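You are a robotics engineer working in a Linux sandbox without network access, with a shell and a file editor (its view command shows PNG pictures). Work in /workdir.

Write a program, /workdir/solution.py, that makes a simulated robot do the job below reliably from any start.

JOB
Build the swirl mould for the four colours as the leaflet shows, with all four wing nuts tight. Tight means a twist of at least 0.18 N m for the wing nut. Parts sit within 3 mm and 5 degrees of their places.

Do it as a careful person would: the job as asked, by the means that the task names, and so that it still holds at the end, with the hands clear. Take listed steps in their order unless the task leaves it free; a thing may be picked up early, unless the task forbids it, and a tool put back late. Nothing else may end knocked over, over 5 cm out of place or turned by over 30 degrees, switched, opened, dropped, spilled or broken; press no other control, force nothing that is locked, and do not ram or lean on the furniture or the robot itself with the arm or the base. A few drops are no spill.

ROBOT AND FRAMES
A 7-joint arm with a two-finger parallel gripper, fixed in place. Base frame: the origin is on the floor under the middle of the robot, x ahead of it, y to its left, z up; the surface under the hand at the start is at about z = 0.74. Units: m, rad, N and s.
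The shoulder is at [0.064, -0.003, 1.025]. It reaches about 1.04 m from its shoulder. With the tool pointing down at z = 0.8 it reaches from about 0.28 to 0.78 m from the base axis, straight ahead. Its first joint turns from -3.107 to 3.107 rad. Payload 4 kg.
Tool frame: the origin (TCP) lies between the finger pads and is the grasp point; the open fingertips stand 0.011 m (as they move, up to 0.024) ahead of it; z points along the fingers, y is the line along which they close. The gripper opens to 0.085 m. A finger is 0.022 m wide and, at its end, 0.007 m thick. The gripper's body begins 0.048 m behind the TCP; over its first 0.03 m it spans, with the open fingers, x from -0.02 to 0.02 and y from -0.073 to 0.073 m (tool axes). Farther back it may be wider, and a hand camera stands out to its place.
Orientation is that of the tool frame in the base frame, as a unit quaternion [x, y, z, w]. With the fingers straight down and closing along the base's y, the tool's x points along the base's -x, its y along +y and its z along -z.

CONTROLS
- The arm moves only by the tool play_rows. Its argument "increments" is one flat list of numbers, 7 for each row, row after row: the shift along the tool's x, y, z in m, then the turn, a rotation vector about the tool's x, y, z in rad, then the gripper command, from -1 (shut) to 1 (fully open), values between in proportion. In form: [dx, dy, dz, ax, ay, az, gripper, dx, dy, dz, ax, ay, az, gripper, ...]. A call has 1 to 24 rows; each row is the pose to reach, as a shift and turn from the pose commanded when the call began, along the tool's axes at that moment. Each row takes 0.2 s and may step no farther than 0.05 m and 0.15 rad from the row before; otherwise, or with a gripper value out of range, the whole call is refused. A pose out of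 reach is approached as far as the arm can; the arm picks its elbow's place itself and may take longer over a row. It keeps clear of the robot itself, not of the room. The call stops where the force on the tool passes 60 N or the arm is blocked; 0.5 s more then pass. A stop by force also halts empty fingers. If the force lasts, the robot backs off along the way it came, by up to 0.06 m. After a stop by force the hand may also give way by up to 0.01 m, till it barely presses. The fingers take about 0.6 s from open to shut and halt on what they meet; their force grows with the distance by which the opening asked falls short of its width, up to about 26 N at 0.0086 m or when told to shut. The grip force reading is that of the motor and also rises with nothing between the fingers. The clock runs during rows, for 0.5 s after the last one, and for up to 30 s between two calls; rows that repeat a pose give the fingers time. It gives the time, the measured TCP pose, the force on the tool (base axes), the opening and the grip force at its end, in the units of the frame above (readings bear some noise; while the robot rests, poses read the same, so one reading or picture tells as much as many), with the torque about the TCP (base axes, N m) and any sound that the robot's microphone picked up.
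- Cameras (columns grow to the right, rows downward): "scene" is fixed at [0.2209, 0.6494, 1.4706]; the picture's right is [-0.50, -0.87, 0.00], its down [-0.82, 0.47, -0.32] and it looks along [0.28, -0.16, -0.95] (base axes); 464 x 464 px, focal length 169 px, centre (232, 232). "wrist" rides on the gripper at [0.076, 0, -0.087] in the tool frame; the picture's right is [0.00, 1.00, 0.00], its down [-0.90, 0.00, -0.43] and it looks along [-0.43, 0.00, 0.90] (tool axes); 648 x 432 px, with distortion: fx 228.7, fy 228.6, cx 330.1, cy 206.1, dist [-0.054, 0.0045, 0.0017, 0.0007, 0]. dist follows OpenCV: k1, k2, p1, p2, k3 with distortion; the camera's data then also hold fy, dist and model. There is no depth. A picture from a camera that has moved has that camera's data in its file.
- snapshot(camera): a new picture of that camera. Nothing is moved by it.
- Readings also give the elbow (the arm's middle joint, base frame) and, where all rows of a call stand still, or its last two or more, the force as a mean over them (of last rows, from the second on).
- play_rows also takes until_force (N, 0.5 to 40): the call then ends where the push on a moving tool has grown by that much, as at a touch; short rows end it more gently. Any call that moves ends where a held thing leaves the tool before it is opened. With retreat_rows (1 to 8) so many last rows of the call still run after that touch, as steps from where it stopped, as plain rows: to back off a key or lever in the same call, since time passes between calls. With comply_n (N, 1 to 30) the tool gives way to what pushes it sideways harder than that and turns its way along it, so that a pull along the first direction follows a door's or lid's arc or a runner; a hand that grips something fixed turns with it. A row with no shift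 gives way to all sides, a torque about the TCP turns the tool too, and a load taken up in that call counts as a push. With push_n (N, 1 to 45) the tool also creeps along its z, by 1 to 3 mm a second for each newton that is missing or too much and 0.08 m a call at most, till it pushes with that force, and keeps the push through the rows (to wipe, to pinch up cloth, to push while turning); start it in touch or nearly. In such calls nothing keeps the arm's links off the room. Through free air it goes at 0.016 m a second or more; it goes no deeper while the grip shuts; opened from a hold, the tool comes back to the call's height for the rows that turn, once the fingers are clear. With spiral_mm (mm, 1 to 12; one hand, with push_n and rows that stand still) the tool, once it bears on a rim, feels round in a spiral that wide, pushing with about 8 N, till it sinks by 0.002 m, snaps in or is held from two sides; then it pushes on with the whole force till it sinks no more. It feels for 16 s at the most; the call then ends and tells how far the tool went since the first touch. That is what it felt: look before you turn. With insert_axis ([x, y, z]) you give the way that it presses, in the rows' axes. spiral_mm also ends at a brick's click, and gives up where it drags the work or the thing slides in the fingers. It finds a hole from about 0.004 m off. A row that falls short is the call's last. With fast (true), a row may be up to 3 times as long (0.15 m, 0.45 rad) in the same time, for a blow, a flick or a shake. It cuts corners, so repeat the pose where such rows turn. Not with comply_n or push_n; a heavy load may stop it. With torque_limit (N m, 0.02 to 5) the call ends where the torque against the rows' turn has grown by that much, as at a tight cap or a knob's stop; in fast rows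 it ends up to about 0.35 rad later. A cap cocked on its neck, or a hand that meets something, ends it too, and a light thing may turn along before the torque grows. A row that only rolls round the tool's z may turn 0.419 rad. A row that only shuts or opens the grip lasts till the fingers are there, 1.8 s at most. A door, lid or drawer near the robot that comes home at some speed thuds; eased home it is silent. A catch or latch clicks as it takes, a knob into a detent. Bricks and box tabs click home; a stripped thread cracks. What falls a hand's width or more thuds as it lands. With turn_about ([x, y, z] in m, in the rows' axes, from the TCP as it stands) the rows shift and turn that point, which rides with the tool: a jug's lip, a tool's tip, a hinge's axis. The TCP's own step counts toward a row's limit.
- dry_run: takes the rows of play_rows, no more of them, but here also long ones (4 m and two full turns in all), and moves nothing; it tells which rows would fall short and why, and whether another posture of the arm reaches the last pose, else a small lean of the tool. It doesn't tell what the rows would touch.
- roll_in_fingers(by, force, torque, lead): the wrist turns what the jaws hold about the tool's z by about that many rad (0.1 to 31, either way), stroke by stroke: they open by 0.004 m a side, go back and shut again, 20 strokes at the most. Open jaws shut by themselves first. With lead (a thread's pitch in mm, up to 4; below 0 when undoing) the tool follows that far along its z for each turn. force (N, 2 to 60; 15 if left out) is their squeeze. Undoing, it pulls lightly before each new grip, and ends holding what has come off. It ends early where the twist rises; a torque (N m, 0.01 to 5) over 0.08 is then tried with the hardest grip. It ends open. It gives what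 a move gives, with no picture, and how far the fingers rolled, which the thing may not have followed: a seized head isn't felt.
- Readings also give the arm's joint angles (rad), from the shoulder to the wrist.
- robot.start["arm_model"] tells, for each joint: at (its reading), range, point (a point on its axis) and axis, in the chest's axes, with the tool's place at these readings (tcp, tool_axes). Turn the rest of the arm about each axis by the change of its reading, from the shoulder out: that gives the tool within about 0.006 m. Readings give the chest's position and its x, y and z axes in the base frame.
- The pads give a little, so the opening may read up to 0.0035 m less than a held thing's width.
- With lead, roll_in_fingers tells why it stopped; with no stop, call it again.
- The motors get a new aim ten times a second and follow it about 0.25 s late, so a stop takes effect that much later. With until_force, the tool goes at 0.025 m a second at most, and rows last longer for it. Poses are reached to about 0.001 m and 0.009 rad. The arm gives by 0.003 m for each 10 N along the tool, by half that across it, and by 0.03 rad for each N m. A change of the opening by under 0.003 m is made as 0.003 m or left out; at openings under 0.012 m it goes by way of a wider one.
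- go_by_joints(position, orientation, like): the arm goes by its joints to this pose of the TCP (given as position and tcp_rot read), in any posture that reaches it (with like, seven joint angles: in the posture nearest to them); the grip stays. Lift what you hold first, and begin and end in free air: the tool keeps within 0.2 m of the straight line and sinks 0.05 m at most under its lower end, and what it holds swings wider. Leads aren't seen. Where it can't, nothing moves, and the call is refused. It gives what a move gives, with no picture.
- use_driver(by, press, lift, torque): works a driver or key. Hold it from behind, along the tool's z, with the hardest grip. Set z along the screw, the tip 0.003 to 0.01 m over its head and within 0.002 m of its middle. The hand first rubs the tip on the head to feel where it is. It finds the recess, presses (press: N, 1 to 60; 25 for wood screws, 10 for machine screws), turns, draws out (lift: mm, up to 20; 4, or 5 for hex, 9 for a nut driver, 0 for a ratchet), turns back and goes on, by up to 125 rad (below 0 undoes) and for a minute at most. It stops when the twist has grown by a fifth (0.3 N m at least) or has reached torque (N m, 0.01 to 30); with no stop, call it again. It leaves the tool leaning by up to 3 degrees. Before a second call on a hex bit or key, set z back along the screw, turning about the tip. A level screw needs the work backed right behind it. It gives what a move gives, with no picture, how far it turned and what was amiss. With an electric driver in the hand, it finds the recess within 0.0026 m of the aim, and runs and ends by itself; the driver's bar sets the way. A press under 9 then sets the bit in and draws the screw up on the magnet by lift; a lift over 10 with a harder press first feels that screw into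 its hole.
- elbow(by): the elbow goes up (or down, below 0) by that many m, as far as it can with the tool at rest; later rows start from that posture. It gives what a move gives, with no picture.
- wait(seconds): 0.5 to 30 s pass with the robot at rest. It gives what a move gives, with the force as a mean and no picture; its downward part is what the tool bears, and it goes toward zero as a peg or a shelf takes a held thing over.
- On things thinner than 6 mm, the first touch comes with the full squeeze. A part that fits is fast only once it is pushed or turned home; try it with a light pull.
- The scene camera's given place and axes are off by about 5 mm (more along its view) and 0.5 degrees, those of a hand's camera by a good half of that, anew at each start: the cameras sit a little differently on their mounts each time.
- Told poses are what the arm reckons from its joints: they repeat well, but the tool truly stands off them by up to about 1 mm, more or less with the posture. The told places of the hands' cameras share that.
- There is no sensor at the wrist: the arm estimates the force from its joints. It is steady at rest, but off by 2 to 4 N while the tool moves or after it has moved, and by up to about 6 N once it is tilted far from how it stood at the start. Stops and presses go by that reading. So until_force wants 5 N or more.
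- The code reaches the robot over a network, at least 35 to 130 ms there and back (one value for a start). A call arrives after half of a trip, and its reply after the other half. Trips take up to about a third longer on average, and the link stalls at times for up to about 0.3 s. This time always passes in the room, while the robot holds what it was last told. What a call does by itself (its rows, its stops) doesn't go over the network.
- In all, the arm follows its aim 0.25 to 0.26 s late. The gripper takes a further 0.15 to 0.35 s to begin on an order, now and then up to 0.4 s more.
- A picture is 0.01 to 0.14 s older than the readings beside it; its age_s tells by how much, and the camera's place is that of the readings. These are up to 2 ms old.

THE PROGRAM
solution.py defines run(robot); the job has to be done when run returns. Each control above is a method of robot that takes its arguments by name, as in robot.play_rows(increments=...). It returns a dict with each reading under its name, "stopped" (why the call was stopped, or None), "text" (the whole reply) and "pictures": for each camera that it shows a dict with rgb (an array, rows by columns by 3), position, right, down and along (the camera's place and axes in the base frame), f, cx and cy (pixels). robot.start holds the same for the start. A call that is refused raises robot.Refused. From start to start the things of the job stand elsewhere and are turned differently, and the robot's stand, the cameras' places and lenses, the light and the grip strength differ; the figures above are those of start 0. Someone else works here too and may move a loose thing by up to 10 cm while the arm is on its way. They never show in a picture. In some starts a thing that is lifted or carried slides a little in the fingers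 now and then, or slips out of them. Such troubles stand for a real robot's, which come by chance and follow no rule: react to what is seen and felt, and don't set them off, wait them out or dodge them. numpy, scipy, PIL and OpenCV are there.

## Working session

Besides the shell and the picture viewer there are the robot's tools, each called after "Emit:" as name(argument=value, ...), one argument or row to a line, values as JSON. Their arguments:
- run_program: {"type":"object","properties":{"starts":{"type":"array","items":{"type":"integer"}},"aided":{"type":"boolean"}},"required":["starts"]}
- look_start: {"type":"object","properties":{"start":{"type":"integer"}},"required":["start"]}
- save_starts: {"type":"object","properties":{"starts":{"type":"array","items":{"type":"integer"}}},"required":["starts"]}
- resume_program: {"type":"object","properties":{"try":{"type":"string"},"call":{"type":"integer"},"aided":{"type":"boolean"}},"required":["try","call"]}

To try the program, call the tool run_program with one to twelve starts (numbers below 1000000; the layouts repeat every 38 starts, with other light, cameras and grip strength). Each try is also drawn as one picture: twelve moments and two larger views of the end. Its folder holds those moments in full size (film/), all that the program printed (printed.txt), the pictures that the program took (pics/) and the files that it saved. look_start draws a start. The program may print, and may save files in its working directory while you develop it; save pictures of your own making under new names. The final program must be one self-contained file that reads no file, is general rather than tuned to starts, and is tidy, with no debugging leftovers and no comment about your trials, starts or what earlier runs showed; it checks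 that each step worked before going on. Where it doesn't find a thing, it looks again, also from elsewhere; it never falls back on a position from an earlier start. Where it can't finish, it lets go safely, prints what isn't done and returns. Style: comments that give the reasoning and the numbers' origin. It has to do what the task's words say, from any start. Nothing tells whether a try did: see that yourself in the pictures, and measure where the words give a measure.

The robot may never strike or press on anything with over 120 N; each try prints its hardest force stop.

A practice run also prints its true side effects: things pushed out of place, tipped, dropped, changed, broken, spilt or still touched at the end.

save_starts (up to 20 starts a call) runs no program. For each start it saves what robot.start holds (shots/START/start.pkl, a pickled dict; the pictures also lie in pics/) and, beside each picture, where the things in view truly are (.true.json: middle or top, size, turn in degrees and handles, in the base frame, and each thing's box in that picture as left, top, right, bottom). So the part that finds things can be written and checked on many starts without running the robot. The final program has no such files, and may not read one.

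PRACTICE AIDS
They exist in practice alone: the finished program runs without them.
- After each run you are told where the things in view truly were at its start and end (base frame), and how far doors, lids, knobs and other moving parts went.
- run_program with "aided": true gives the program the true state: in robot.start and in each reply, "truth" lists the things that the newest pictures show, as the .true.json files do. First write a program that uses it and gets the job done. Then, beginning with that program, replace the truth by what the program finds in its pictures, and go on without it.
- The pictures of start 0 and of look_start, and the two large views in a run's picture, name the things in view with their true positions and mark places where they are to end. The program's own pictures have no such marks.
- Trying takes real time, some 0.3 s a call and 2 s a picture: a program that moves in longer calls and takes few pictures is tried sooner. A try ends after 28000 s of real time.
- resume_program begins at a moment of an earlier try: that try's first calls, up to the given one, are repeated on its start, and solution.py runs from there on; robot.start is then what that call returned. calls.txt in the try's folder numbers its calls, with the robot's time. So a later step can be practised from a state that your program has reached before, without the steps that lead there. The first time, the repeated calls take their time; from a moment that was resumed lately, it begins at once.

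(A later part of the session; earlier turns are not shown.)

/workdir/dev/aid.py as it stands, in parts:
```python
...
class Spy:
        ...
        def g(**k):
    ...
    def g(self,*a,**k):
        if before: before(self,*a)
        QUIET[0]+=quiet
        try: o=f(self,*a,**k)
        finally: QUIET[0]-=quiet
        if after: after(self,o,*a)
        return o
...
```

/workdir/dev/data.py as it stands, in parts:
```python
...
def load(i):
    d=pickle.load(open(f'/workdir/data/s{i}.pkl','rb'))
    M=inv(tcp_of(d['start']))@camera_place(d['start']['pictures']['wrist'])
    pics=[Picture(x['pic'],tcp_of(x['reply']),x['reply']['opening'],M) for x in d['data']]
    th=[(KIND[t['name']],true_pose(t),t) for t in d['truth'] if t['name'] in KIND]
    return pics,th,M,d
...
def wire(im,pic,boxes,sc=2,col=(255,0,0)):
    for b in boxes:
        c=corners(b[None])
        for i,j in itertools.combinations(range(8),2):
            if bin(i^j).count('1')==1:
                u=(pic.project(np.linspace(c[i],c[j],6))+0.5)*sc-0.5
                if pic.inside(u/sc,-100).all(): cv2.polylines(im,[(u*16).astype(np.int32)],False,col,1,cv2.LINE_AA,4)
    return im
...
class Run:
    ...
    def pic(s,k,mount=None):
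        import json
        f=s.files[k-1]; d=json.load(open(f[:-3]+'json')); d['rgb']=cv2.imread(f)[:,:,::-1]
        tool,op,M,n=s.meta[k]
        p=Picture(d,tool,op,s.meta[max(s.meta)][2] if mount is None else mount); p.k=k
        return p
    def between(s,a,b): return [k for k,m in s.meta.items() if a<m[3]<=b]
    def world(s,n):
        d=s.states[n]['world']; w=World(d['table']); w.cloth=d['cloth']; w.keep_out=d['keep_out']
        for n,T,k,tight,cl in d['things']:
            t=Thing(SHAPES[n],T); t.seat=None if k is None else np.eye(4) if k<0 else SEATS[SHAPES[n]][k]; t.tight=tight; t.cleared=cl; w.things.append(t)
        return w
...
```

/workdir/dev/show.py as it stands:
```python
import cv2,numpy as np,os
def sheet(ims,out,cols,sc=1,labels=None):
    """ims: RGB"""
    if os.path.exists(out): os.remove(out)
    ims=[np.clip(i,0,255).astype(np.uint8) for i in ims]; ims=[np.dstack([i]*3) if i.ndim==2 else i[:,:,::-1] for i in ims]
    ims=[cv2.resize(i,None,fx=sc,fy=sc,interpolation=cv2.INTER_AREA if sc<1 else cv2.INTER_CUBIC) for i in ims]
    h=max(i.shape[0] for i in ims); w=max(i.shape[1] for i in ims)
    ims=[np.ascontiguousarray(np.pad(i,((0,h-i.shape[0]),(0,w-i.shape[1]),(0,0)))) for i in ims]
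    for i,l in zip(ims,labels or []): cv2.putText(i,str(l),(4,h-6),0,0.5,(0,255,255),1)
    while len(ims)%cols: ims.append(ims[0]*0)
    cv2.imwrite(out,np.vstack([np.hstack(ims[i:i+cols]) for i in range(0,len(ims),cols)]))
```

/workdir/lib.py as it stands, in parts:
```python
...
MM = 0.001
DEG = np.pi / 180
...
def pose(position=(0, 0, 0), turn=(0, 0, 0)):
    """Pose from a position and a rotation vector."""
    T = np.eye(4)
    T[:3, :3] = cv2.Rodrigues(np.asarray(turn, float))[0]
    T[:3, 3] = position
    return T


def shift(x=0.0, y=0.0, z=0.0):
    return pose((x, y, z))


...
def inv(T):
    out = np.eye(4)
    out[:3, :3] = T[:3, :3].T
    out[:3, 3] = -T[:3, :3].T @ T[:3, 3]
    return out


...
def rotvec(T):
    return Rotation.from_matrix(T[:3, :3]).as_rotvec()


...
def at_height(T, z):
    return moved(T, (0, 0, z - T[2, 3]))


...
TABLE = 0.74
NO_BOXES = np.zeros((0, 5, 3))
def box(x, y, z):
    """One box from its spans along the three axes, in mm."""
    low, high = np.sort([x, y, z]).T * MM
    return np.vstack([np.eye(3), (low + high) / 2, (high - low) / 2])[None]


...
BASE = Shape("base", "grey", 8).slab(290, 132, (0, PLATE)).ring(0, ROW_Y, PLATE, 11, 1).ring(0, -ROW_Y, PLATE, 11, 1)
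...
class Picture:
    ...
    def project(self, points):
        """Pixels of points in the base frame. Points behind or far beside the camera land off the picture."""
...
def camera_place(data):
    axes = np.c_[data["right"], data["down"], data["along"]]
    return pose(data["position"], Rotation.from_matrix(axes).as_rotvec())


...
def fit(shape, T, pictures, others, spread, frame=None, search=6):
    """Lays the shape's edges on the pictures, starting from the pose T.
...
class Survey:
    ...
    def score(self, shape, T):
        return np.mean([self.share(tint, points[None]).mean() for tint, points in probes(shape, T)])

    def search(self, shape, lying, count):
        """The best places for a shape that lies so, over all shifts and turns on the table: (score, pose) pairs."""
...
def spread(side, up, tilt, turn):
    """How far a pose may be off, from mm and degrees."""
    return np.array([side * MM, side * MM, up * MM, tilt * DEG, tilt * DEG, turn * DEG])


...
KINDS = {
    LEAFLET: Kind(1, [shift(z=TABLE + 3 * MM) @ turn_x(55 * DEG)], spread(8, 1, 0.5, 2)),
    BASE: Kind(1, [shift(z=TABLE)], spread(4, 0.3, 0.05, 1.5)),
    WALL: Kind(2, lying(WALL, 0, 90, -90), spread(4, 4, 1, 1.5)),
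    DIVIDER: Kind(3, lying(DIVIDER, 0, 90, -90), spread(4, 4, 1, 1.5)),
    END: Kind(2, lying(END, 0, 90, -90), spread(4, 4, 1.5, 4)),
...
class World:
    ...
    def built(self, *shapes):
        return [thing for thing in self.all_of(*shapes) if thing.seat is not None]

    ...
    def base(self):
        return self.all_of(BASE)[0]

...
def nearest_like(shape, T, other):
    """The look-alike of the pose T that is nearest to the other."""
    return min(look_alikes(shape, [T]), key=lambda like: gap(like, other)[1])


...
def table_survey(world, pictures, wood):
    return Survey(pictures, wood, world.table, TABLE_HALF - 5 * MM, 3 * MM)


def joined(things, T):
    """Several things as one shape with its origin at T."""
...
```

View /workdir/v/a.png

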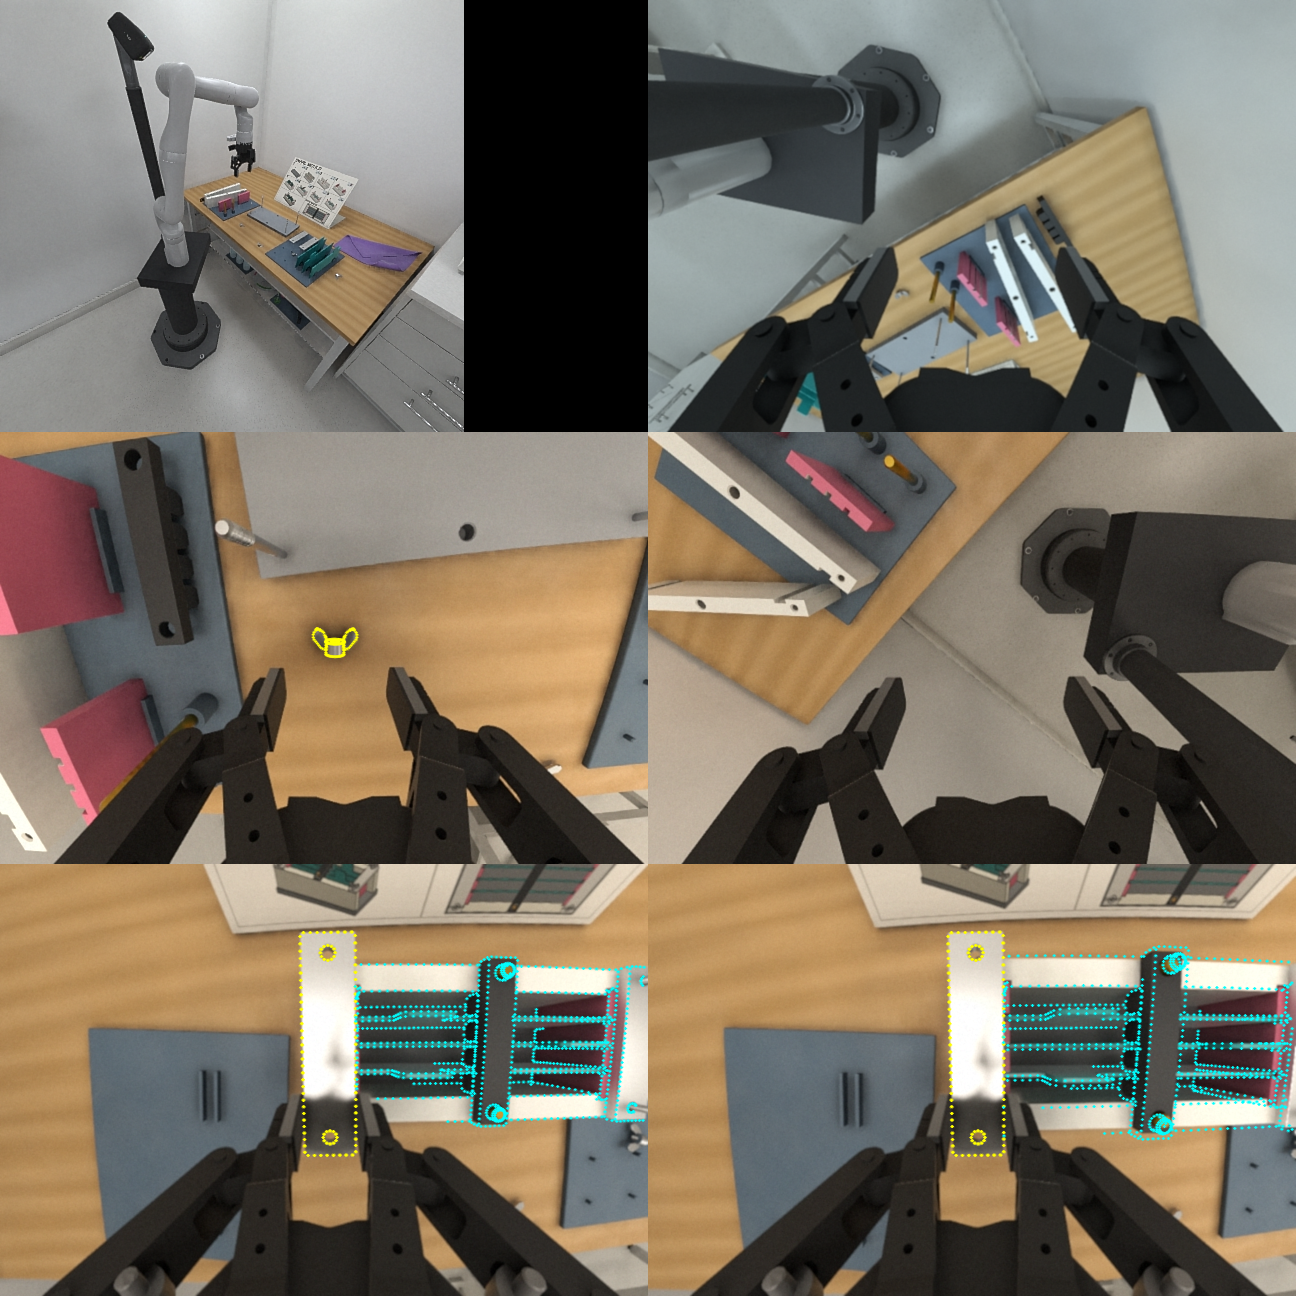

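```bash
cd /workdir; ls runs/022_start48/pics | grep scene; for s in 38 39 40; do grep "fit mould" runs/022_start$s/log.txt | awk '{gsub(/[][,]/,""); printf "%s/%s/%s ", $3,substr($5,3),$8}'; echo; echo; done; sed -n 108,116p runs/022_start39/log.txt | cut -c1-260; cat > dev/tmp.py <<'EOF'
from data import *
for i in range(38):
    st=pickle.load(open(f'/workdir/shots/{i}/start.pkl','rb')); sc=st['pictures']['scene']; print(i,np.round(sc['position'],2),end=' ')
EOF
cd dev; python tmp.py
```

```text
000_scene.json
000_scene.png
002_scene.json
002_scene.png
p17/0.87/-0.0 p18/0.89/0.0 p21/0.88/0.4 p23/0.22/0.1 p37/0.62/0.4 p43/0.66/0.1 p47/0.75/0.0 p48/0.73/-0.0 p49/0.74/-0.0 p51/0.72/-0.0 p52/0.76/-0.0 p55/0.81/0.3 p59/0.65/0.1 p60/0.66/0.1 p63/0.67/0.1 p67/0.71/0.2 p68/0.68/0.2 p71/0.70/0.5 p75/0.72/0.5 p76/0.73/0.3 p79/0.73/0.8 p83/0.73/0.4 p84/0.75/0.9 p87/0.72/0.6 p91/0.71/0.4 p92/0.74/0.5 p95/0.74/0.5 p99/0.82/0.1 p100/0.79/0.2 p103/0.81/0.3 p107/0.76/0.0 p108/0.79/0.1 p111/0.78/0.1 p115/0.77/0.7 p116/0.69/0.7 p119/0.75/0.5 p123/0.77/0.4 p124/0.70/-0.3 p127/0.71/-1.0 p131/0.59/-2.0 p132/0.25/-0.5 

p32/0.95/-0.1 p33/0.92/-0.0 p48/0.95/-0.1 p49/0.92/-0.0 p52/0.92/-0.2 p54/0.82/0.2 p58/0.81/-0.1 p59/0.82/-0.1 p62/0.85/0.0 p66/0.71/0.2 p67/0.68/-0.1 p70/0.66/-0.2 p74/0.81/-0.0 p75/0.83/-0.0 p78/0.74/0.1 p82/0.77/-0.1 p83/0.73/0.0 p86/0.78/-0.1 p90/0.80/0.0 p91/0.79/0.1 p94/0.78/-0.1 p98/0.80/-0.0 p99/0.77/0.2 p102/0.76/0.2 p106/0.87/-0.1 p107/0.87/-0.3 p110/0.84/-0.3 p114/0.78/-0.2 p115/0.79/-0.2 p116/0.80/-0.2 p119/0.76/-0.0 p123/0.78/0.1 p124/0.72/0.1 p127/0.79/-0.0 p131/0.79/-0.2 p132/0.75/-0.1 p135/0.79/0.3 

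p21/0.89/-0.0 p22/0.90/-0.0 p25/0.93/0.2 p29/0.72/-0.1 p30/0.75/-0.1 p33/0.75/0.4 p37/0.74/0.2 p38/0.78/0.2 p41/0.71/-0.0 p45/0.65/-0.1 p46/0.70/-0.2 p49/0.71/-0.1 p53/0.73/0.2 p54/0.75/-0.3 p55/0.75/-0.1 p56/0.77/-0.1 p57/0.76/-0.6 p58/0.74/-0.2 p59/0.75/-0.3 p60/0.73/-0.4 p61/0.76/-0.2 p62/0.75/-0.2 p63/0.74/-0.3 p77/0.74/-0.2 p78/0.72/-0.1 p79/0.78/-0.3 p80/0.78/-0.2 p81/0.77/-0.5 p82/0.76/-0.3 p83/0.78/-0.5 p84/0.75/-0.2 p85/0.75/0.1 p86/0.75/-0.4 p87/0.73/-0.5 p88/0.73/0.2 p102/0.77/0.1 p103/0.72/0.0 p104/0.72/0.4 p105/0.73/0.3 p106/0.71/0.8 p107/0.53/1.3 p108/0.35/0.4 

   fit wall p33 n=60 s=0.83 d=[-0.9, 0.0, -2.9] [-0.0, 0.4, -0.0]
   fit mould p33 n=85 s=0.92 d=[-0.3, -0.2, -0.0] [0.0, 0.0, -0.0]
#89 play_rows 1  t=202.3 p=[0.4698, 0.4816, 0.9231] F=[0.3, -0.6, -2.2] M=[0.09, 0.15, 0.03] op=0.0199 ff=31.5 j3=0.183  
#90 play_rows 3 {'until_force': 7} t=203.6 p=[0.4703, 0.4816, 0.9082] F=[-0.3, 0.0, -2.1] M=[-0.18, 0.04, 0.13] op=0.0199 ff=32.2 j3=0.182  
#91 snapshot
   fit wall p34 n=60 s=0.73 d=[0.3, 0.1, -1.4] [-0.0, 0.2, -0.1]
   fit wall p34 n=60 s=0.78 d=[-0.8, 0.0, -2.9] [-0.0, 0.6, -0.0]
#92 play_rows 14 {'until_force': 7} t=208.3 p=[0.4708, 0.482, 0.8266] F=[0.3, 0.8, -0.6] M=[-0.28, -0.1, 0.14] op=0.0199 ff=31.9 j3=0.147 stopped in row 14: the force on the tool changed by as much as was asked; the commanded po 
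#93 play_rows 1 {'until_force': 7} t=209.1 p=[0.4709, 0.4821, 0.8266] F=[-0.4, -0.2, 4.3] M=[-0.3, 0.08, 0.1] op=0.0199 ff=31.6 j3=0.147  
0 [0.22 0.65 1.47] 1 [0.22 0.65 1.31] 2 [0.22 0.65 1.47] 3 [ 0.4  -0.5   1.47] 4 [ 0.4  -0.5   1.31] 5 [0.4  0.5  1.31] 6 [ 0.4  -0.5   1.31] 7 [0.4  0.65 1.47] 8 [0.4  0.65 1.47] 9 [ 0.4  -0.5   1.47] 10 [ 0.4  -0.65  1.47] 11 [ 0.22 -0.5   1.31] 12 [ 0.4  -0.64  1.47] 13 [ 0.4  -0.65  1.47] 14 [ 0.4  -0.5   1.31] 15 [ 0.22 -0.5   1.31] 16 [ 0.4  -0.5   1.47] 17 [ 0.22 -0.5   1.47] 18 [ 0.4  -0.5   1.47] 19 [ 0.4  -0.5   1.31] 20 [ 0.22 -0.5   1.31] 21 [ 0.22 -0.65  1.31] 22 [ 0.4  -0.5   1.47] 23 [0.4  0.65 1.31] 24 [ 0.22 -0.65  1.47] 25 [ 0.4  -0.5   1.47] 26 [ 0.4  -0.5   1.47] 27 [ 0.4  -0.5   1.31] 28 [ 0.4  -0.5   1.31] 29 [ 0.22 -0.5   1.47] 30 [0.05 0.5  1.31] 31 [ 0.4  -0.5   1.31] 32 [ 0.4  -0.5   1.47] 33 [ 0.4  -0.65  1.47] 34 [ 0.4  -0.5   1.31] 35 [ 0.22 -0.5   1.31] 36 [ 0.4  -0.5   1.31] 37 [ 0.22 -0.65  1.47] 
```

```bash
cd /workdir; for d in runs/022_start48/pics runs/022_start38/pics runs/022_start39/pics runs/022_start40/pics shots/10/pics; do python -c "
import json;d=json.load(open('$d/000_scene.json'));print({k:d[k] for k in ('position','along','f')})"; done; python -c "
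import json;d=json.load(open('runs/022_start48/pics/002_scene.json'));print(d)"; cat > dev/tmp.py <<'EOF'
from data import *
ims=[cv2.imread(f)[:,:,::-1] for f in ('/workdir/runs/022_start48/pics/000_scene.png','/workdir/shots/10/pics/000_scene.png','/workdir/runs/022_start39/pics/000_scene.png','/workdir/shots/3/pics/000_scene.png','/workdir/shots/13/pics/000_scene.png','/workdir/shots/30/pics/000_scene.png')]
sheet(ims,'/workdir/v/a.png',3)
EOF
cd dev; python tmp.py
```

```text
{'position': [0.3996, -0.6472, 1.4718], 'along': [-0.1014, 0.7734, -0.6258], 'f': 207.9}
{'position': [0.3997, -0.4971, 1.3119], 'along': [-0.0771, 0.8085, -0.5835], 'f': 180.9}
{'position': [0.2207, -0.4972, 1.312], 'along': [0.1974, 0.8047, -0.5599], 'f': 192.1}
{'position': [0.4004, -0.4973, 1.4717], 'along': [0.1026, 0.7632, -0.638], 'f': 213.0}
{'position': [0.3995, -0.6468, 1.4727], 'along': [-0.1407, 0.9248, -0.3535], 'f': 185.3}
{'position': [0.3996, -0.6472, 1.4718], 'right': [0.9915, 0.13, 0.0], 'down': [0.0814, -0.6205, -0.78], 'along': [-0.1014, 0.7734, -0.6258], 'f': 207.9, 'cx': 232.0, 'cy': 232.0, 'age_s': 0.111}
```

View /workdir/v/a.png

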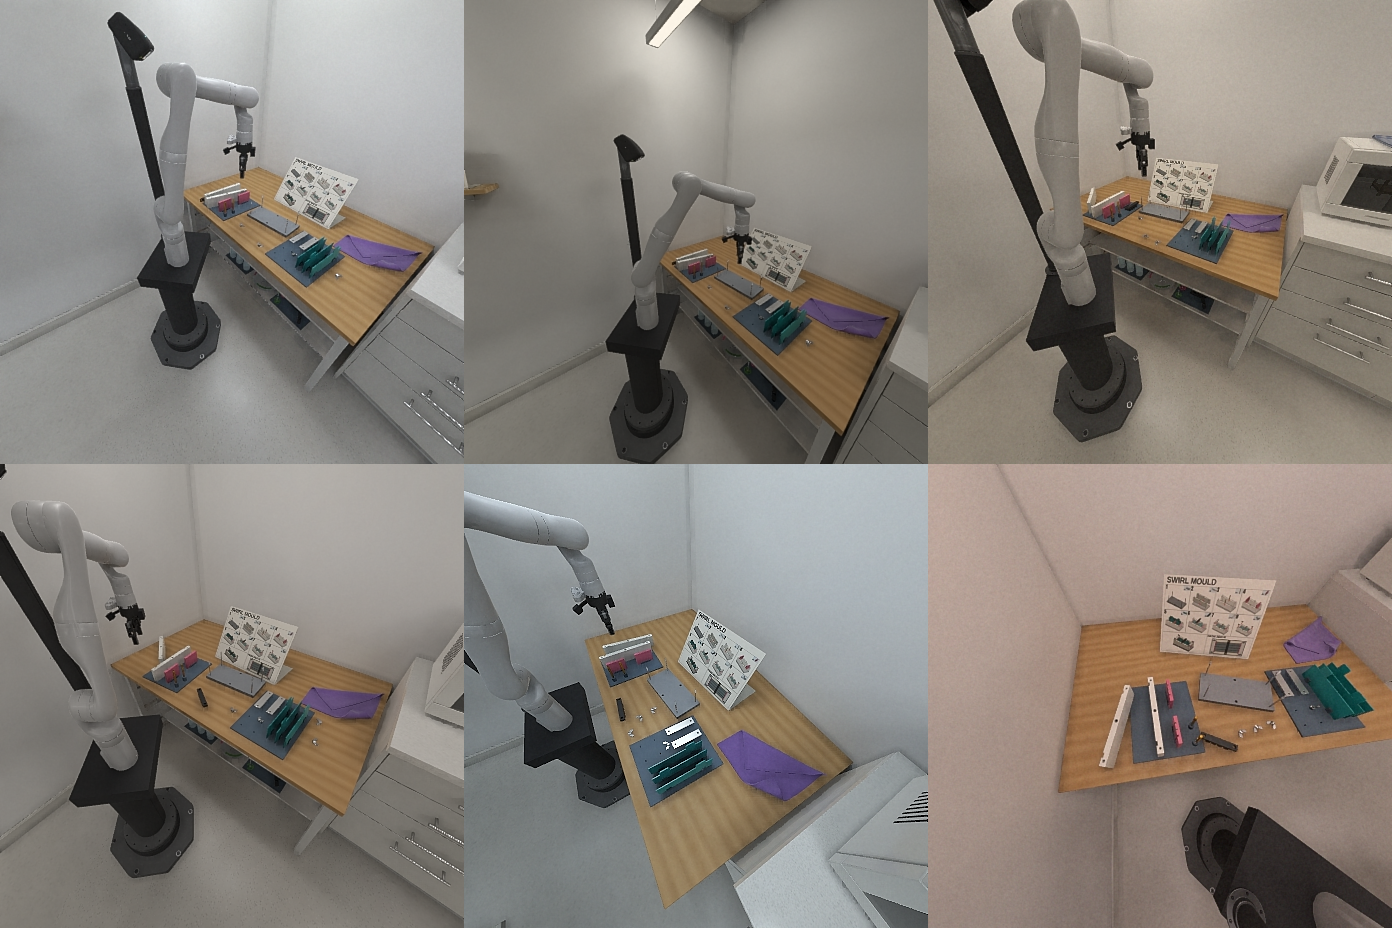

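```bash
cd /workdir/dev; export OMP_NUM_THREADS=1; cat > tmp.py <<'EOF'
from data import *
from scipy.optimize import least_squares
r=Run('022_start48'); q=Run('022_start39')
def tri(obs):
    s=least_squares(lambda x:np.concatenate([p.project(x)-u for p,u in obs]),[0,0.2,0.7]); return s.x.round(3),s.fun.round(1)
print('flange',tri([(r.pic(7),(190,103)),(q.pic(17),(482,225))]))
print('corner fl',tri([(r.pic(7),(225,221)),(q.pic(17),(470,84))]))
print('corner rl',tri([(r.pic(7),(229,91)),(q.pic(17),(438,242))]))
import json
ims=[]
for name,f in (('48','/workdir/runs/022_start48/pics/000_scene'),('39','/workdir/runs/022_start39/pics/000_scene'),('3','/workdir/shots/3/pics/000_scene')):
    d=json.load(open(f+'.json')); d['rgb']=cv2.imread(f+'.png')[:,:,::-1]; p=Picture(d,np.eye(4),0.085,camera_place(d))
    im=p.rgb.astype(np.uint8).copy()
    fl=tri([(r.pic(7),(190,103)),(q.pic(17),(482,225))])[0]/MM
    wire(im,p,np.vstack([box((fl[0]-30,fl[0]+30),(fl[1]-30,fl[1]+30),(fl[2],1600)),box((-100,150),(-100,150),(700,740))]),1); ims.append(im)
sheet(ims,'/workdir/v/a.png',3)
EOF
python tmp.py
```

```text
flange (array([-0.057,  0.167,  0.738]), array([-1.6,  0.4, -1.6,  0. ]))
corner fl (array([0.157, 0.234, 0.73 ]), array([-0.2,  0. , -0.1,  0. ]))
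corner rl (array([-0.09 ,  0.233,  0.738]), array([ 0.7, -0.1,  0.7, -0. ]))
```

View /workdir/v/a.png

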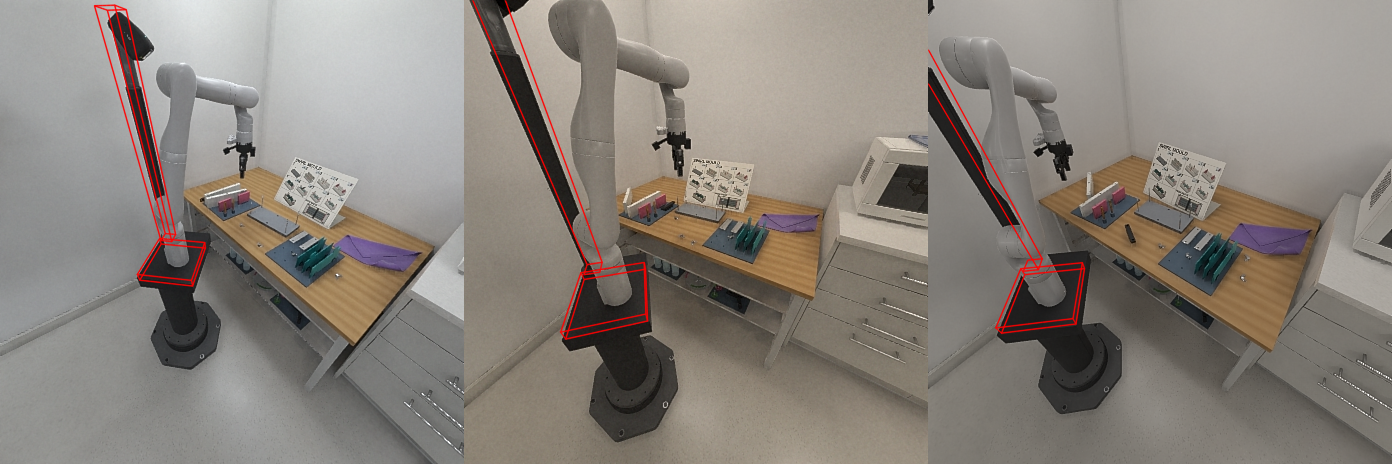

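```bash
cd /workdir/dev; export OMP_NUM_THREADS=1; sed -n 91,107p ../runs/022_start39/log.txt | cut -c1-120 | grep -v snap; cat > tmp.py <<'EOF'
from data import *
def fmt(T): return f"{np.round(T[:3,3]/MM,1).tolist()} {np.round(rotvec(T)/DEG,1).tolist()}"
for name,ks,n0,n1 in (('022_start38',(127,131,132),409,437),('022_start40',(106,107,108),344,373)):
    r=Run(name); w=r.world(min(n for n in r.states if n>=n0))
    for t in w.built(): print(t.shape.name,fmt(inv(nearest_like(t.shape,w.base.pose@t.seat,t.pose))@t.pose) if t.shape is not BASE else fmt(t.pose),end=' | ')
    print()
    for f in r.fits:
        if f['k'] in ks and f['shape'].name=='mould':
            for se,sp in ((6,f['spread']),(0,f['spread']),(14,spread(4,0.4,0.05,1.5))):
                o=fit(f['shape'],f['T'],[r.pic(f['k'])],f['others'],sp,search=se); print(f['k'],se,round(o.support,2),fmt(inv(f['T'])@o.pose),end=' ; ')
            print()
    pics=[r.pic(k) for k in r.between(n0,n1)]; wood=r.states[min(n for n in r.states if n>=n0)]['wood']
    sv=table_survey(w,pics,wood); sh=joined(w.built(),w.base.pose)
    for T in [g[1] for g in sv.search(sh,shift(z=TABLE),3)]+[at_height(w.base.pose,TABLE)]:
        o=fit(sh,T,pics,NO_BOXES,KINDS[BASE].spread); print('  ',fmt(inv(w.base.pose)@T),round(o.support,2),round(sv.score(sh,o.pose),2),fmt(inv(w.base.pose)@o.pose))
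EOF
python tmp.py
```

```text
=== take wall lean 0 0 w 0.02 open 0.042 0.042 cost 0.0
#78 play_rows 12  t=188.1 p=[0.1815, 0.6625, 0.8716] F=[1.2, 1.4, -0.4] M=[-0.41, 0.25, 0.01] op=0.042 ff=0.0 j3=0.117  
   fit wall p31 n=113 s=0.89 d=[0.2, 0.4, 0.1] [0.0, 0.0, -0.1]
#80 play_rows 1  t=189.0 p=[0.1822, 0.6632, 0.8465] F=[-0.4, 1.0, -0.3] M=[-0.13, -0.18, -0.07] op=0.042 ff=0.0 j3=0.152
#81 play_rows 6 {'until_force': 7} t=191.0 p=[0.1823, 0.662, 0.8107] F=[0.1, -0.7, 0.3] M=[0.11, 0.01, 0.21] op=0.0415 f
#82 play_rows 5  t=193.1 p=[0.1819, 0.6624, 0.8112] F=[-0.1, -0.8, 0.1] M=[0.3, -0.16, 0.09] op=0.0199 ff=32.1 j3=0.147 
#83 play_rows 4  t=194.5 p=[0.182, 0.6619, 0.8459] F=[0.3, -0.9, -3.6] M=[0.14, 0.16, -0.05] op=0.0199 ff=31.5 j3=0.147 
#84 play_rows 20  t=199.1 p=[0.4709, 0.4808, 0.9373] F=[0.3, -1.2, -3.1] M=[0.07, 0.18, -0.05] op=0.0199 ff=32.0 j3=0.41
#85 elbow 0 {'by': 0.2} t=200.5 p=[0.4712, 0.4808, 0.9374] F=[0.4, -0.8, -3.7] M=[0.05, 0.1, 0.11] op=0.0199 ff=31.3 j3=
   fit wall p32 n=60 s=0.77 d=[0.3, 0.1, -1.4] [-0.1, 0.2, -0.1]
   fit wall p32 n=60 s=0.82 d=[-0.7, 0.0, -2.8] [-0.0, 0.4, -0.0]
   fit mould p32 n=86 s=0.95 d=[0.4, 0.0, -0.1] [0.0, 0.0, 0.1]
#87 play_rows 1  t=201.4 p=[0.4702, 0.482, 0.9238] F=[0.0, -0.5, -1.6] M=[0.11, 0.1, 0.02] op=0.0199 ff=31.5 j3=0.182  
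   fit wall p33 n=60 s=0.78 d=[0.3, 0.1, -1.4] [-0.1, 0.2, -0.1]
base [492.1, 430.1, 738.0] [0.1, -0.0, 131.1] | wall [0.4, 0.6, -0.0] [-0.0, -0.0, -0.1] | wall [0.2, -0.4, 0.0] [-0.0, -0.0, -0.1] | divider [0.3, -0.3, -0.0] [-0.0, -0.1, -0.0] | divider [-0.4, 1.1, -0.6] [0.1, -0.1, -0.2] | divider [0.7, -0.4, -0.1] [0.0, -0.2, -0.5] | end [-0.3, 0.8, 0.0] [-0.0, -0.0, 0.3] | end [-0.1, -0.2, 0.0] [-0.0, 0.0, 0.2] | pin [0.2, -0.6, -0.0] [0.0, 0.0, -0.0] | pin [-0.7, 1.0, 0.0] [-0.0, -0.0, 0.0] | comb [-1.3, -0.3, 0.7] [-0.0, -0.0, -0.3] | bar [-0.3, 0.6, -0.0] [0.3, 0.2, -0.2] | 
127 6 0.71 [-0.2, -0.0, -1.0] [-0.0, 0.1, -0.4] ; 127 0 0.7 [-0.2, -0.0, -0.9] [-0.0, 0.1, -0.4] ; 127 14 0.72 [-0.2, -0.0, -1.0] [-0.0, 0.1, -0.4] ; 
131 6 0.59 [-0.8, -0.2, -2.0] [0.0, -0.0, -0.5] ; 131 0 0.56 [-1.0, -0.2, -1.6] [0.0, -0.0, -0.4] ; 131 14 0.59 [-0.8, -0.2, -1.9] [0.0, -0.0, -0.4] ; 
132 6 0.25 [1.6, 0.3, -0.5] [-0.0, -0.0, -1.0] ; 132 0 0.21 [0.5, 0.0, 0.0] [-0.0, -0.0, -0.2] ; 132 14 0.25 [1.8, 0.4, -0.5] [-0.0, -0.0, -0.8] ; 
   [210.2, -171.6, 2.0] [-0.0, 0.1, -34.4] 0.09 0.52 [207.5, -172.3, 2.1] [-0.0, 0.1, -35.1]
   [158.9, -161.6, 2.1] [0.0, 0.1, 3.9] 0.09 0.52 [156.2, -162.1, 2.1] [0.0, 0.1, 3.3]
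   [50.9, 3.2, 2.1] [-0.0, 0.1, 0.5] 0.14 0.52 [52.6, 1.7, 1.8] [-0.0, 0.1, 0.3]
   [0.0, -0.0, 2.1] [-0.0, 0.0, -0.0] 0.19 0.48 [-3.5, 0.5, 2.1] [0.0, 0.0, -1.5]
base [473.6, 370.3, 741.3] [0.0, 0.0, -40.2] | wall [-0.2, -0.9, 0.0] [0.0, 0.0, -0.2] | wall [0.1, -0.1, 0.0] [-0.0, 0.0, -0.0] | pin [0.0, 0.3, -0.0] [-0.0, -0.0, -0.0] | pin [0.0, 0.1, 0.0] [-0.0, 0.0, 0.0] | 
106 6 0.71 [0.2, 0.4, 0.8] [0.0, 0.0, -0.0] ; 106 0 0.7 [0.2, 0.4, 0.7] [0.0, 0.0, -0.0] ; 106 14 0.7 [0.2, 0.4, 0.8] [0.0, 0.0, -0.0] ; 
107 6 0.53 [0.1, 0.2, 1.3] [0.0, 0.0, 0.1] ; 107 0 0.49 [0.2, 0.2, 1.1] [0.0, 0.0, 0.1] ; 107 14 0.51 [0.2, 0.2, 1.2] [0.0, 0.0, 0.1] ; 
108 6 0.34 [0.4, -1.0, 0.5] [0.0, -0.0, 0.6] ; 108 0 0.25 [0.6, -0.1, 0.1] [-0.0, -0.0, 0.4] ; 108 14 0.31 [0.7, -1.1, 0.3] [0.0, -0.0, 0.6] ; 
   [466.4, 87.2, -1.3] [0.0, -0.0, 109.5] 0.03 0.52 [466.9, 88.9, -1.3] [0.0, -0.0, 108.2]
   [482.0, 100.1, -1.3] [0.0, -0.0, 106.3] 0.04 0.5 [476.6, 103.2, -1.3] [0.0, -0.0, 105.9]
   [365.4, -149.1, -1.3] [0.0, 0.0, -70.5] 0.11 0.52 [365.8, -150.8, -1.3] [0.0, 0.0, -71.0]
   [0.0, -0.0, -1.3] [0.0, 0.0, 0.0] 0.27 0.49 [-0.6, 1.1, -1.2] [-0.0, 0.0, 0.6]
```

```bash
cd /workdir; wc -l src/*.py; cat build.sh; cat src/00_head.py src/10_geometry.py src/20_arm.py
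```

```text
   17 src/00_head.py
   92 src/10_geometry.py
  125 src/20_arm.py
  251 src/30_shapes.py
  186 src/40_vision.py
  207 src/45_find.py
  296 src/50_plan.py
  117 src/60_mould.py
   97 src/65_stock.py
  248 src/70_hands.py
  164 src/80_builder.py
   16 src/90_run.py
 1816 total
#!/bin/bash
# build.sh                  -> the final program
# build.sh dev/x.py [...]   -> program + logging + development files
cd /workdir
cat src/*.py > lib.py
if [ -z "$1" ]; then cp lib.py solution.py; else (sed 's/^def run(robot)/def job(robot)/' lib.py; cat dev/aid.py "$@"; echo; echo 'run=main') > solution.py; fi
python -c "import ast;ast.parse(open('solution.py').read())" && wc -l solution.py
"""Builds the swirl mould as its leaflet shows."""

import functools
import itertools
import math
from collections import namedtuple

import cv2
import numpy as np
from scipy.optimize import linear_sum_assignment
from scipy.spatial.transform import Rotation


class Trouble(Exception):
    """A step did not go as planned. The builder then looks again and plans anew."""


# ---------------------------------------------------------------------------
# Geometry. A pose is a 4 x 4 matrix; lengths are in m and angles in rad.
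# ---------------------------------------------------------------------------

MM = 0.001
DEG = np.pi / 180
UP = np.array([0.0, 0.0, 1.0])


def pose(position=(0, 0, 0), turn=(0, 0, 0)):
    """Pose from a position and a rotation vector."""
    T = np.eye(4)
    T[:3, :3] = cv2.Rodrigues(np.asarray(turn, float))[0]
    T[:3, 3] = position
    return T


def shift(x=0.0, y=0.0, z=0.0):
    return pose((x, y, z))


def turn_x(angle):
    return pose(turn=(angle, 0, 0))


def turn_y(angle):
    return pose(turn=(0, angle, 0))


def turn_z(angle):
    return pose(turn=(0, 0, angle))


def inv(T):
    out = np.eye(4)
    out[:3, :3] = T[:3, :3].T
    out[:3, 3] = -T[:3, :3].T @ T[:3, 3]
    return out


def carry(T, points):
    """Points taken from the frame T into the frame that T is given in."""
    return np.asarray(points) @ T[:3, :3].T + T[:3, 3]


def rotvec(T):
    return Rotation.from_matrix(T[:3, :3]).as_rotvec()


def moved(T, offset):
    """T shifted by an offset given in the outer frame."""
    return pose(offset) @ T


def at_height(T, z):
    return moved(T, (0, 0, z - T[2, 3]))


def between(A, B, share):
    """Pose that lies this share of the way from A to B."""
    step = inv(A) @ B
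    return A @ pose(share * step[:3, 3], share * rotvec(step))


def gap(A, B):
    """Distance and angle between two poses."""
    step = inv(A) @ B
    return np.linalg.norm(step[:3, 3]), np.linalg.norm(rotvec(step))


def heading(vector):
    return np.arctan2(vector[1], vector[0])


def wrap(angle):
    return (angle + np.pi) % (2 * np.pi) - np.pi


def unit(vectors):
    return vectors / np.maximum(np.linalg.norm(vectors, axis=-1, keepdims=True), 1e-12)


def spaced(low, high, step):
    """Evenly spaced values from low to high, no farther apart than step."""
    return np.linspace(low, high, max(2, int(np.ceil((high - low) / step)) + 1))


def hand_pose(position, yaw, lean=0.0):
    """Tool pointing down, the camera looking towards yaw; lean tips the fingers that way too."""
    return pose(position, (0, 0, yaw)) @ turn_y(np.pi - lean)


# ---------------------------------------------------------------------------
# The arm: what it can reach, and the calls that move it.
# ---------------------------------------------------------------------------

# From the arm model: where the first two axes cross, then the lengths up to the TCP.
SHOULDER = np.array([0.06, 0.0, 1.025])
UPPER_ARM, FOREARM, HAND = 0.4208, 0.3143, 0.3095
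# The joints' ranges, drawn in so that plans keep off the stops and off a straight elbow or wrist.
JOINT_LOW = np.array([-2.9, -1.0, -2.9, 0.38, -2.6, 0.2, -2.95])
JOINT_HIGH = np.array([2.9, 2.1, 2.9, 2.45, 2.6, 1.98, 2.95])
WIDEST = 0.085
MOST_ROWS = 24
ROW_SHIFT, ROW_TURN = 0.045, 0.14  # a little under what one row may step
AIM_SHIFT, AIM_TURN = 0.6 * MM, 0.35 * DEG  # the arm rounds its aim by up to this much


def joints(T):
    """Joint angles that reach the tool pose with the elbow straight up, or None."""
    x, y, z = (T[:3, 3] - HAND * T[:3, 2] - SHOULDER).tolist()
    bend = (x * x + y * y + z * z - UPPER_ARM**2 - FOREARM**2) / (2 * UPPER_ARM * FOREARM)
    if abs(bend) > 1:
        return None
    swing, elbow = math.atan2(y, x), math.acos(bend)
    pitch = math.atan2(math.hypot(x, y), z) - math.atan2(FOREARM * math.sin(elbow), UPPER_ARM + FOREARM * bend)
    a, b, c, d = math.cos(swing), math.sin(swing), math.cos(pitch + elbow), math.sin(pitch + elbow)
    rest = np.array([[a * c, b * c, -d], [-b, a, 0], [a * d, b * d, c]]) @ T[:3, :3]
    angles = np.array([swing, pitch, 0.0, elbow, math.atan2(-rest[1, 2], rest[0, 2]),
                       math.atan2(math.hypot(*rest[:2, 2]), rest[2, 2]), math.atan2(rest[2, 1], rest[2, 0])])
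    return angles if ((JOINT_LOW < angles) & (angles < JOINT_HIGH)).all() else None


def to_polar(T):
    """A tool pose as azimuth, radius, height, roll and two tilts, all about the first joint's axis.

    The roll is close to the last joint's angle: 0 with the camera on the far side. So a straight
    line in these numbers neither crosses that joint's stop nor cuts in towards the robot.
    """
    out = T[:3, 3] - SHOULDER
    local = turn_z(-heading(out)) @ T
    tilt = unit(np.cross(-UP, local[:3, 2])) * np.arccos(np.clip(-local[2, 2], -1, 1))
    roll = heading((pose(turn=-tilt) @ local)[:3, 0])
    return np.array([heading(out), np.hypot(*out[:2]), T[2, 3], roll, *tilt[:2]])


def from_polar(azimuth, radius, height, roll, tilt_x=0.0, tilt_y=0.0):
    return (shift(*SHOULDER[:2]) @ turn_z(azimuth) @ pose((radius, 0, height), (tilt_x, tilt_y, 0))
            @ turn_z(roll) @ turn_x(np.pi))


def arc(A, B):
    """Poses from A to B along an arc about the robot."""
    a, b = to_polar(A), to_polar(B)
    return [from_polar(*(a + share * (b - a))) for share in spaced(0, 1, 0.1 / max(np.abs(b - a).max(), 0.1))]


def rows_along(stops, step=ROW_SHIFT):
    """Rows through a chain of poses. They start and end gently, and peak at 1.3 times the mean speed."""
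    times = np.cumsum([0] + [max(far / step, angle / ROW_TURN, 1e-6) for far, angle in map(gap, stops, stops[1:])])
    even = np.linspace(0, 1, int(1.3 * times[-1]) + 2)[1:]
    places = np.interp(times[-1] * (even - 0.3 * np.sin(2 * np.pi * even) / (2 * np.pi)), times, range(len(stops)))
    legs = np.minimum(places.astype(int), len(stops) - 2)
    return [between(stops[leg], stops[leg + 1], place - leg) for leg, place in zip(legs, places)]


def nearest_on(path, T):
    """The pose on a path that lies nearest to T. After a stop, the command stands there."""
    poses = [between(A, B, share) for A, B in zip(path, path[1:])
             for share in spaced(0, 1, 0.25 * MM / max(gap(A, B)[0], 0.05 * gap(A, B)[1], MM))]
    return min(poses, key=lambda P: np.linalg.norm(P[:3, 3] - T[:3, 3]) + 0.05 * np.abs(P - T)[:3, :3].max())


class Arm:
    """Keeps track of the measured pose and of the commanded one, from which all rows count."""

    def __init__(self, robot):
        self.robot = robot
        self.jaws = WIDEST
        self.read(robot.start)
        self.aim = self.tcp

    def read(self, reply):
        self.reply = reply
        self.tcp = pose(reply["position"], Rotation.from_quat(reply["tcp_rot"]).as_rotvec())
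        self.opening = reply["opening"]
        self.force = np.array(reply["force"])

    def call(self, control, **arguments):
        """Runs a control that leaves the arm at a pose of its own choosing."""
        try:
            self.read(control(**arguments))
        except self.robot.Refused as refusal:
            raise Trouble(f"the robot refused a move ({refusal})") from refusal
        self.aim = self.tcp
        return self.reply["stopped"]

    def play(self, poses, jaws=None, **options):
        """Goes through the poses. Returns why the arm stopped early, or None."""
        if jaws is not None:
            self.jaws = float(np.clip(jaws, 0, WIDEST))
        for first in range(0, len(poses), MOST_ROWS):
            batch = poses[first:first + MOST_ROWS]
            steps = [inv(self.aim) @ T for T in batch]
            rows = [[*step[:3, 3], *rotvec(step), 2 * self.jaws / WIDEST - 1] for step in steps]
            start = self.aim
            stopped = self.call(self.robot.play_rows, increments=np.ravel(rows).tolist(), **options)
            if stopped:
                self.aim = nearest_on([start, *batch], self.tcp)
                return stopped
            self.aim = batch[-1]
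        return None

    def sync(self):
        """In free air the command lies within the rounding of the measured pose; this draws the record to it."""
        offset = np.clip(self.aim[:3, 3] - self.tcp[:3, 3], -AIM_SHIFT, AIM_SHIFT)
        turn = np.clip(rotvec(inv(self.tcp) @ self.aim), -AIM_TURN, AIM_TURN)
        self.aim = moved(self.tcp @ pose(turn=turn), offset)

    def go(self, target, jaws=None, step=ROW_SHIFT, **options):
        return self.play(rows_along([self.aim, target], step), jaws, **options)

    def set_jaws(self, jaws):
        """The fingers start up to 0.75 s late and take 0.6 s, hence the repeated rows."""
        return self.play([self.aim] * 5, jaws)
```

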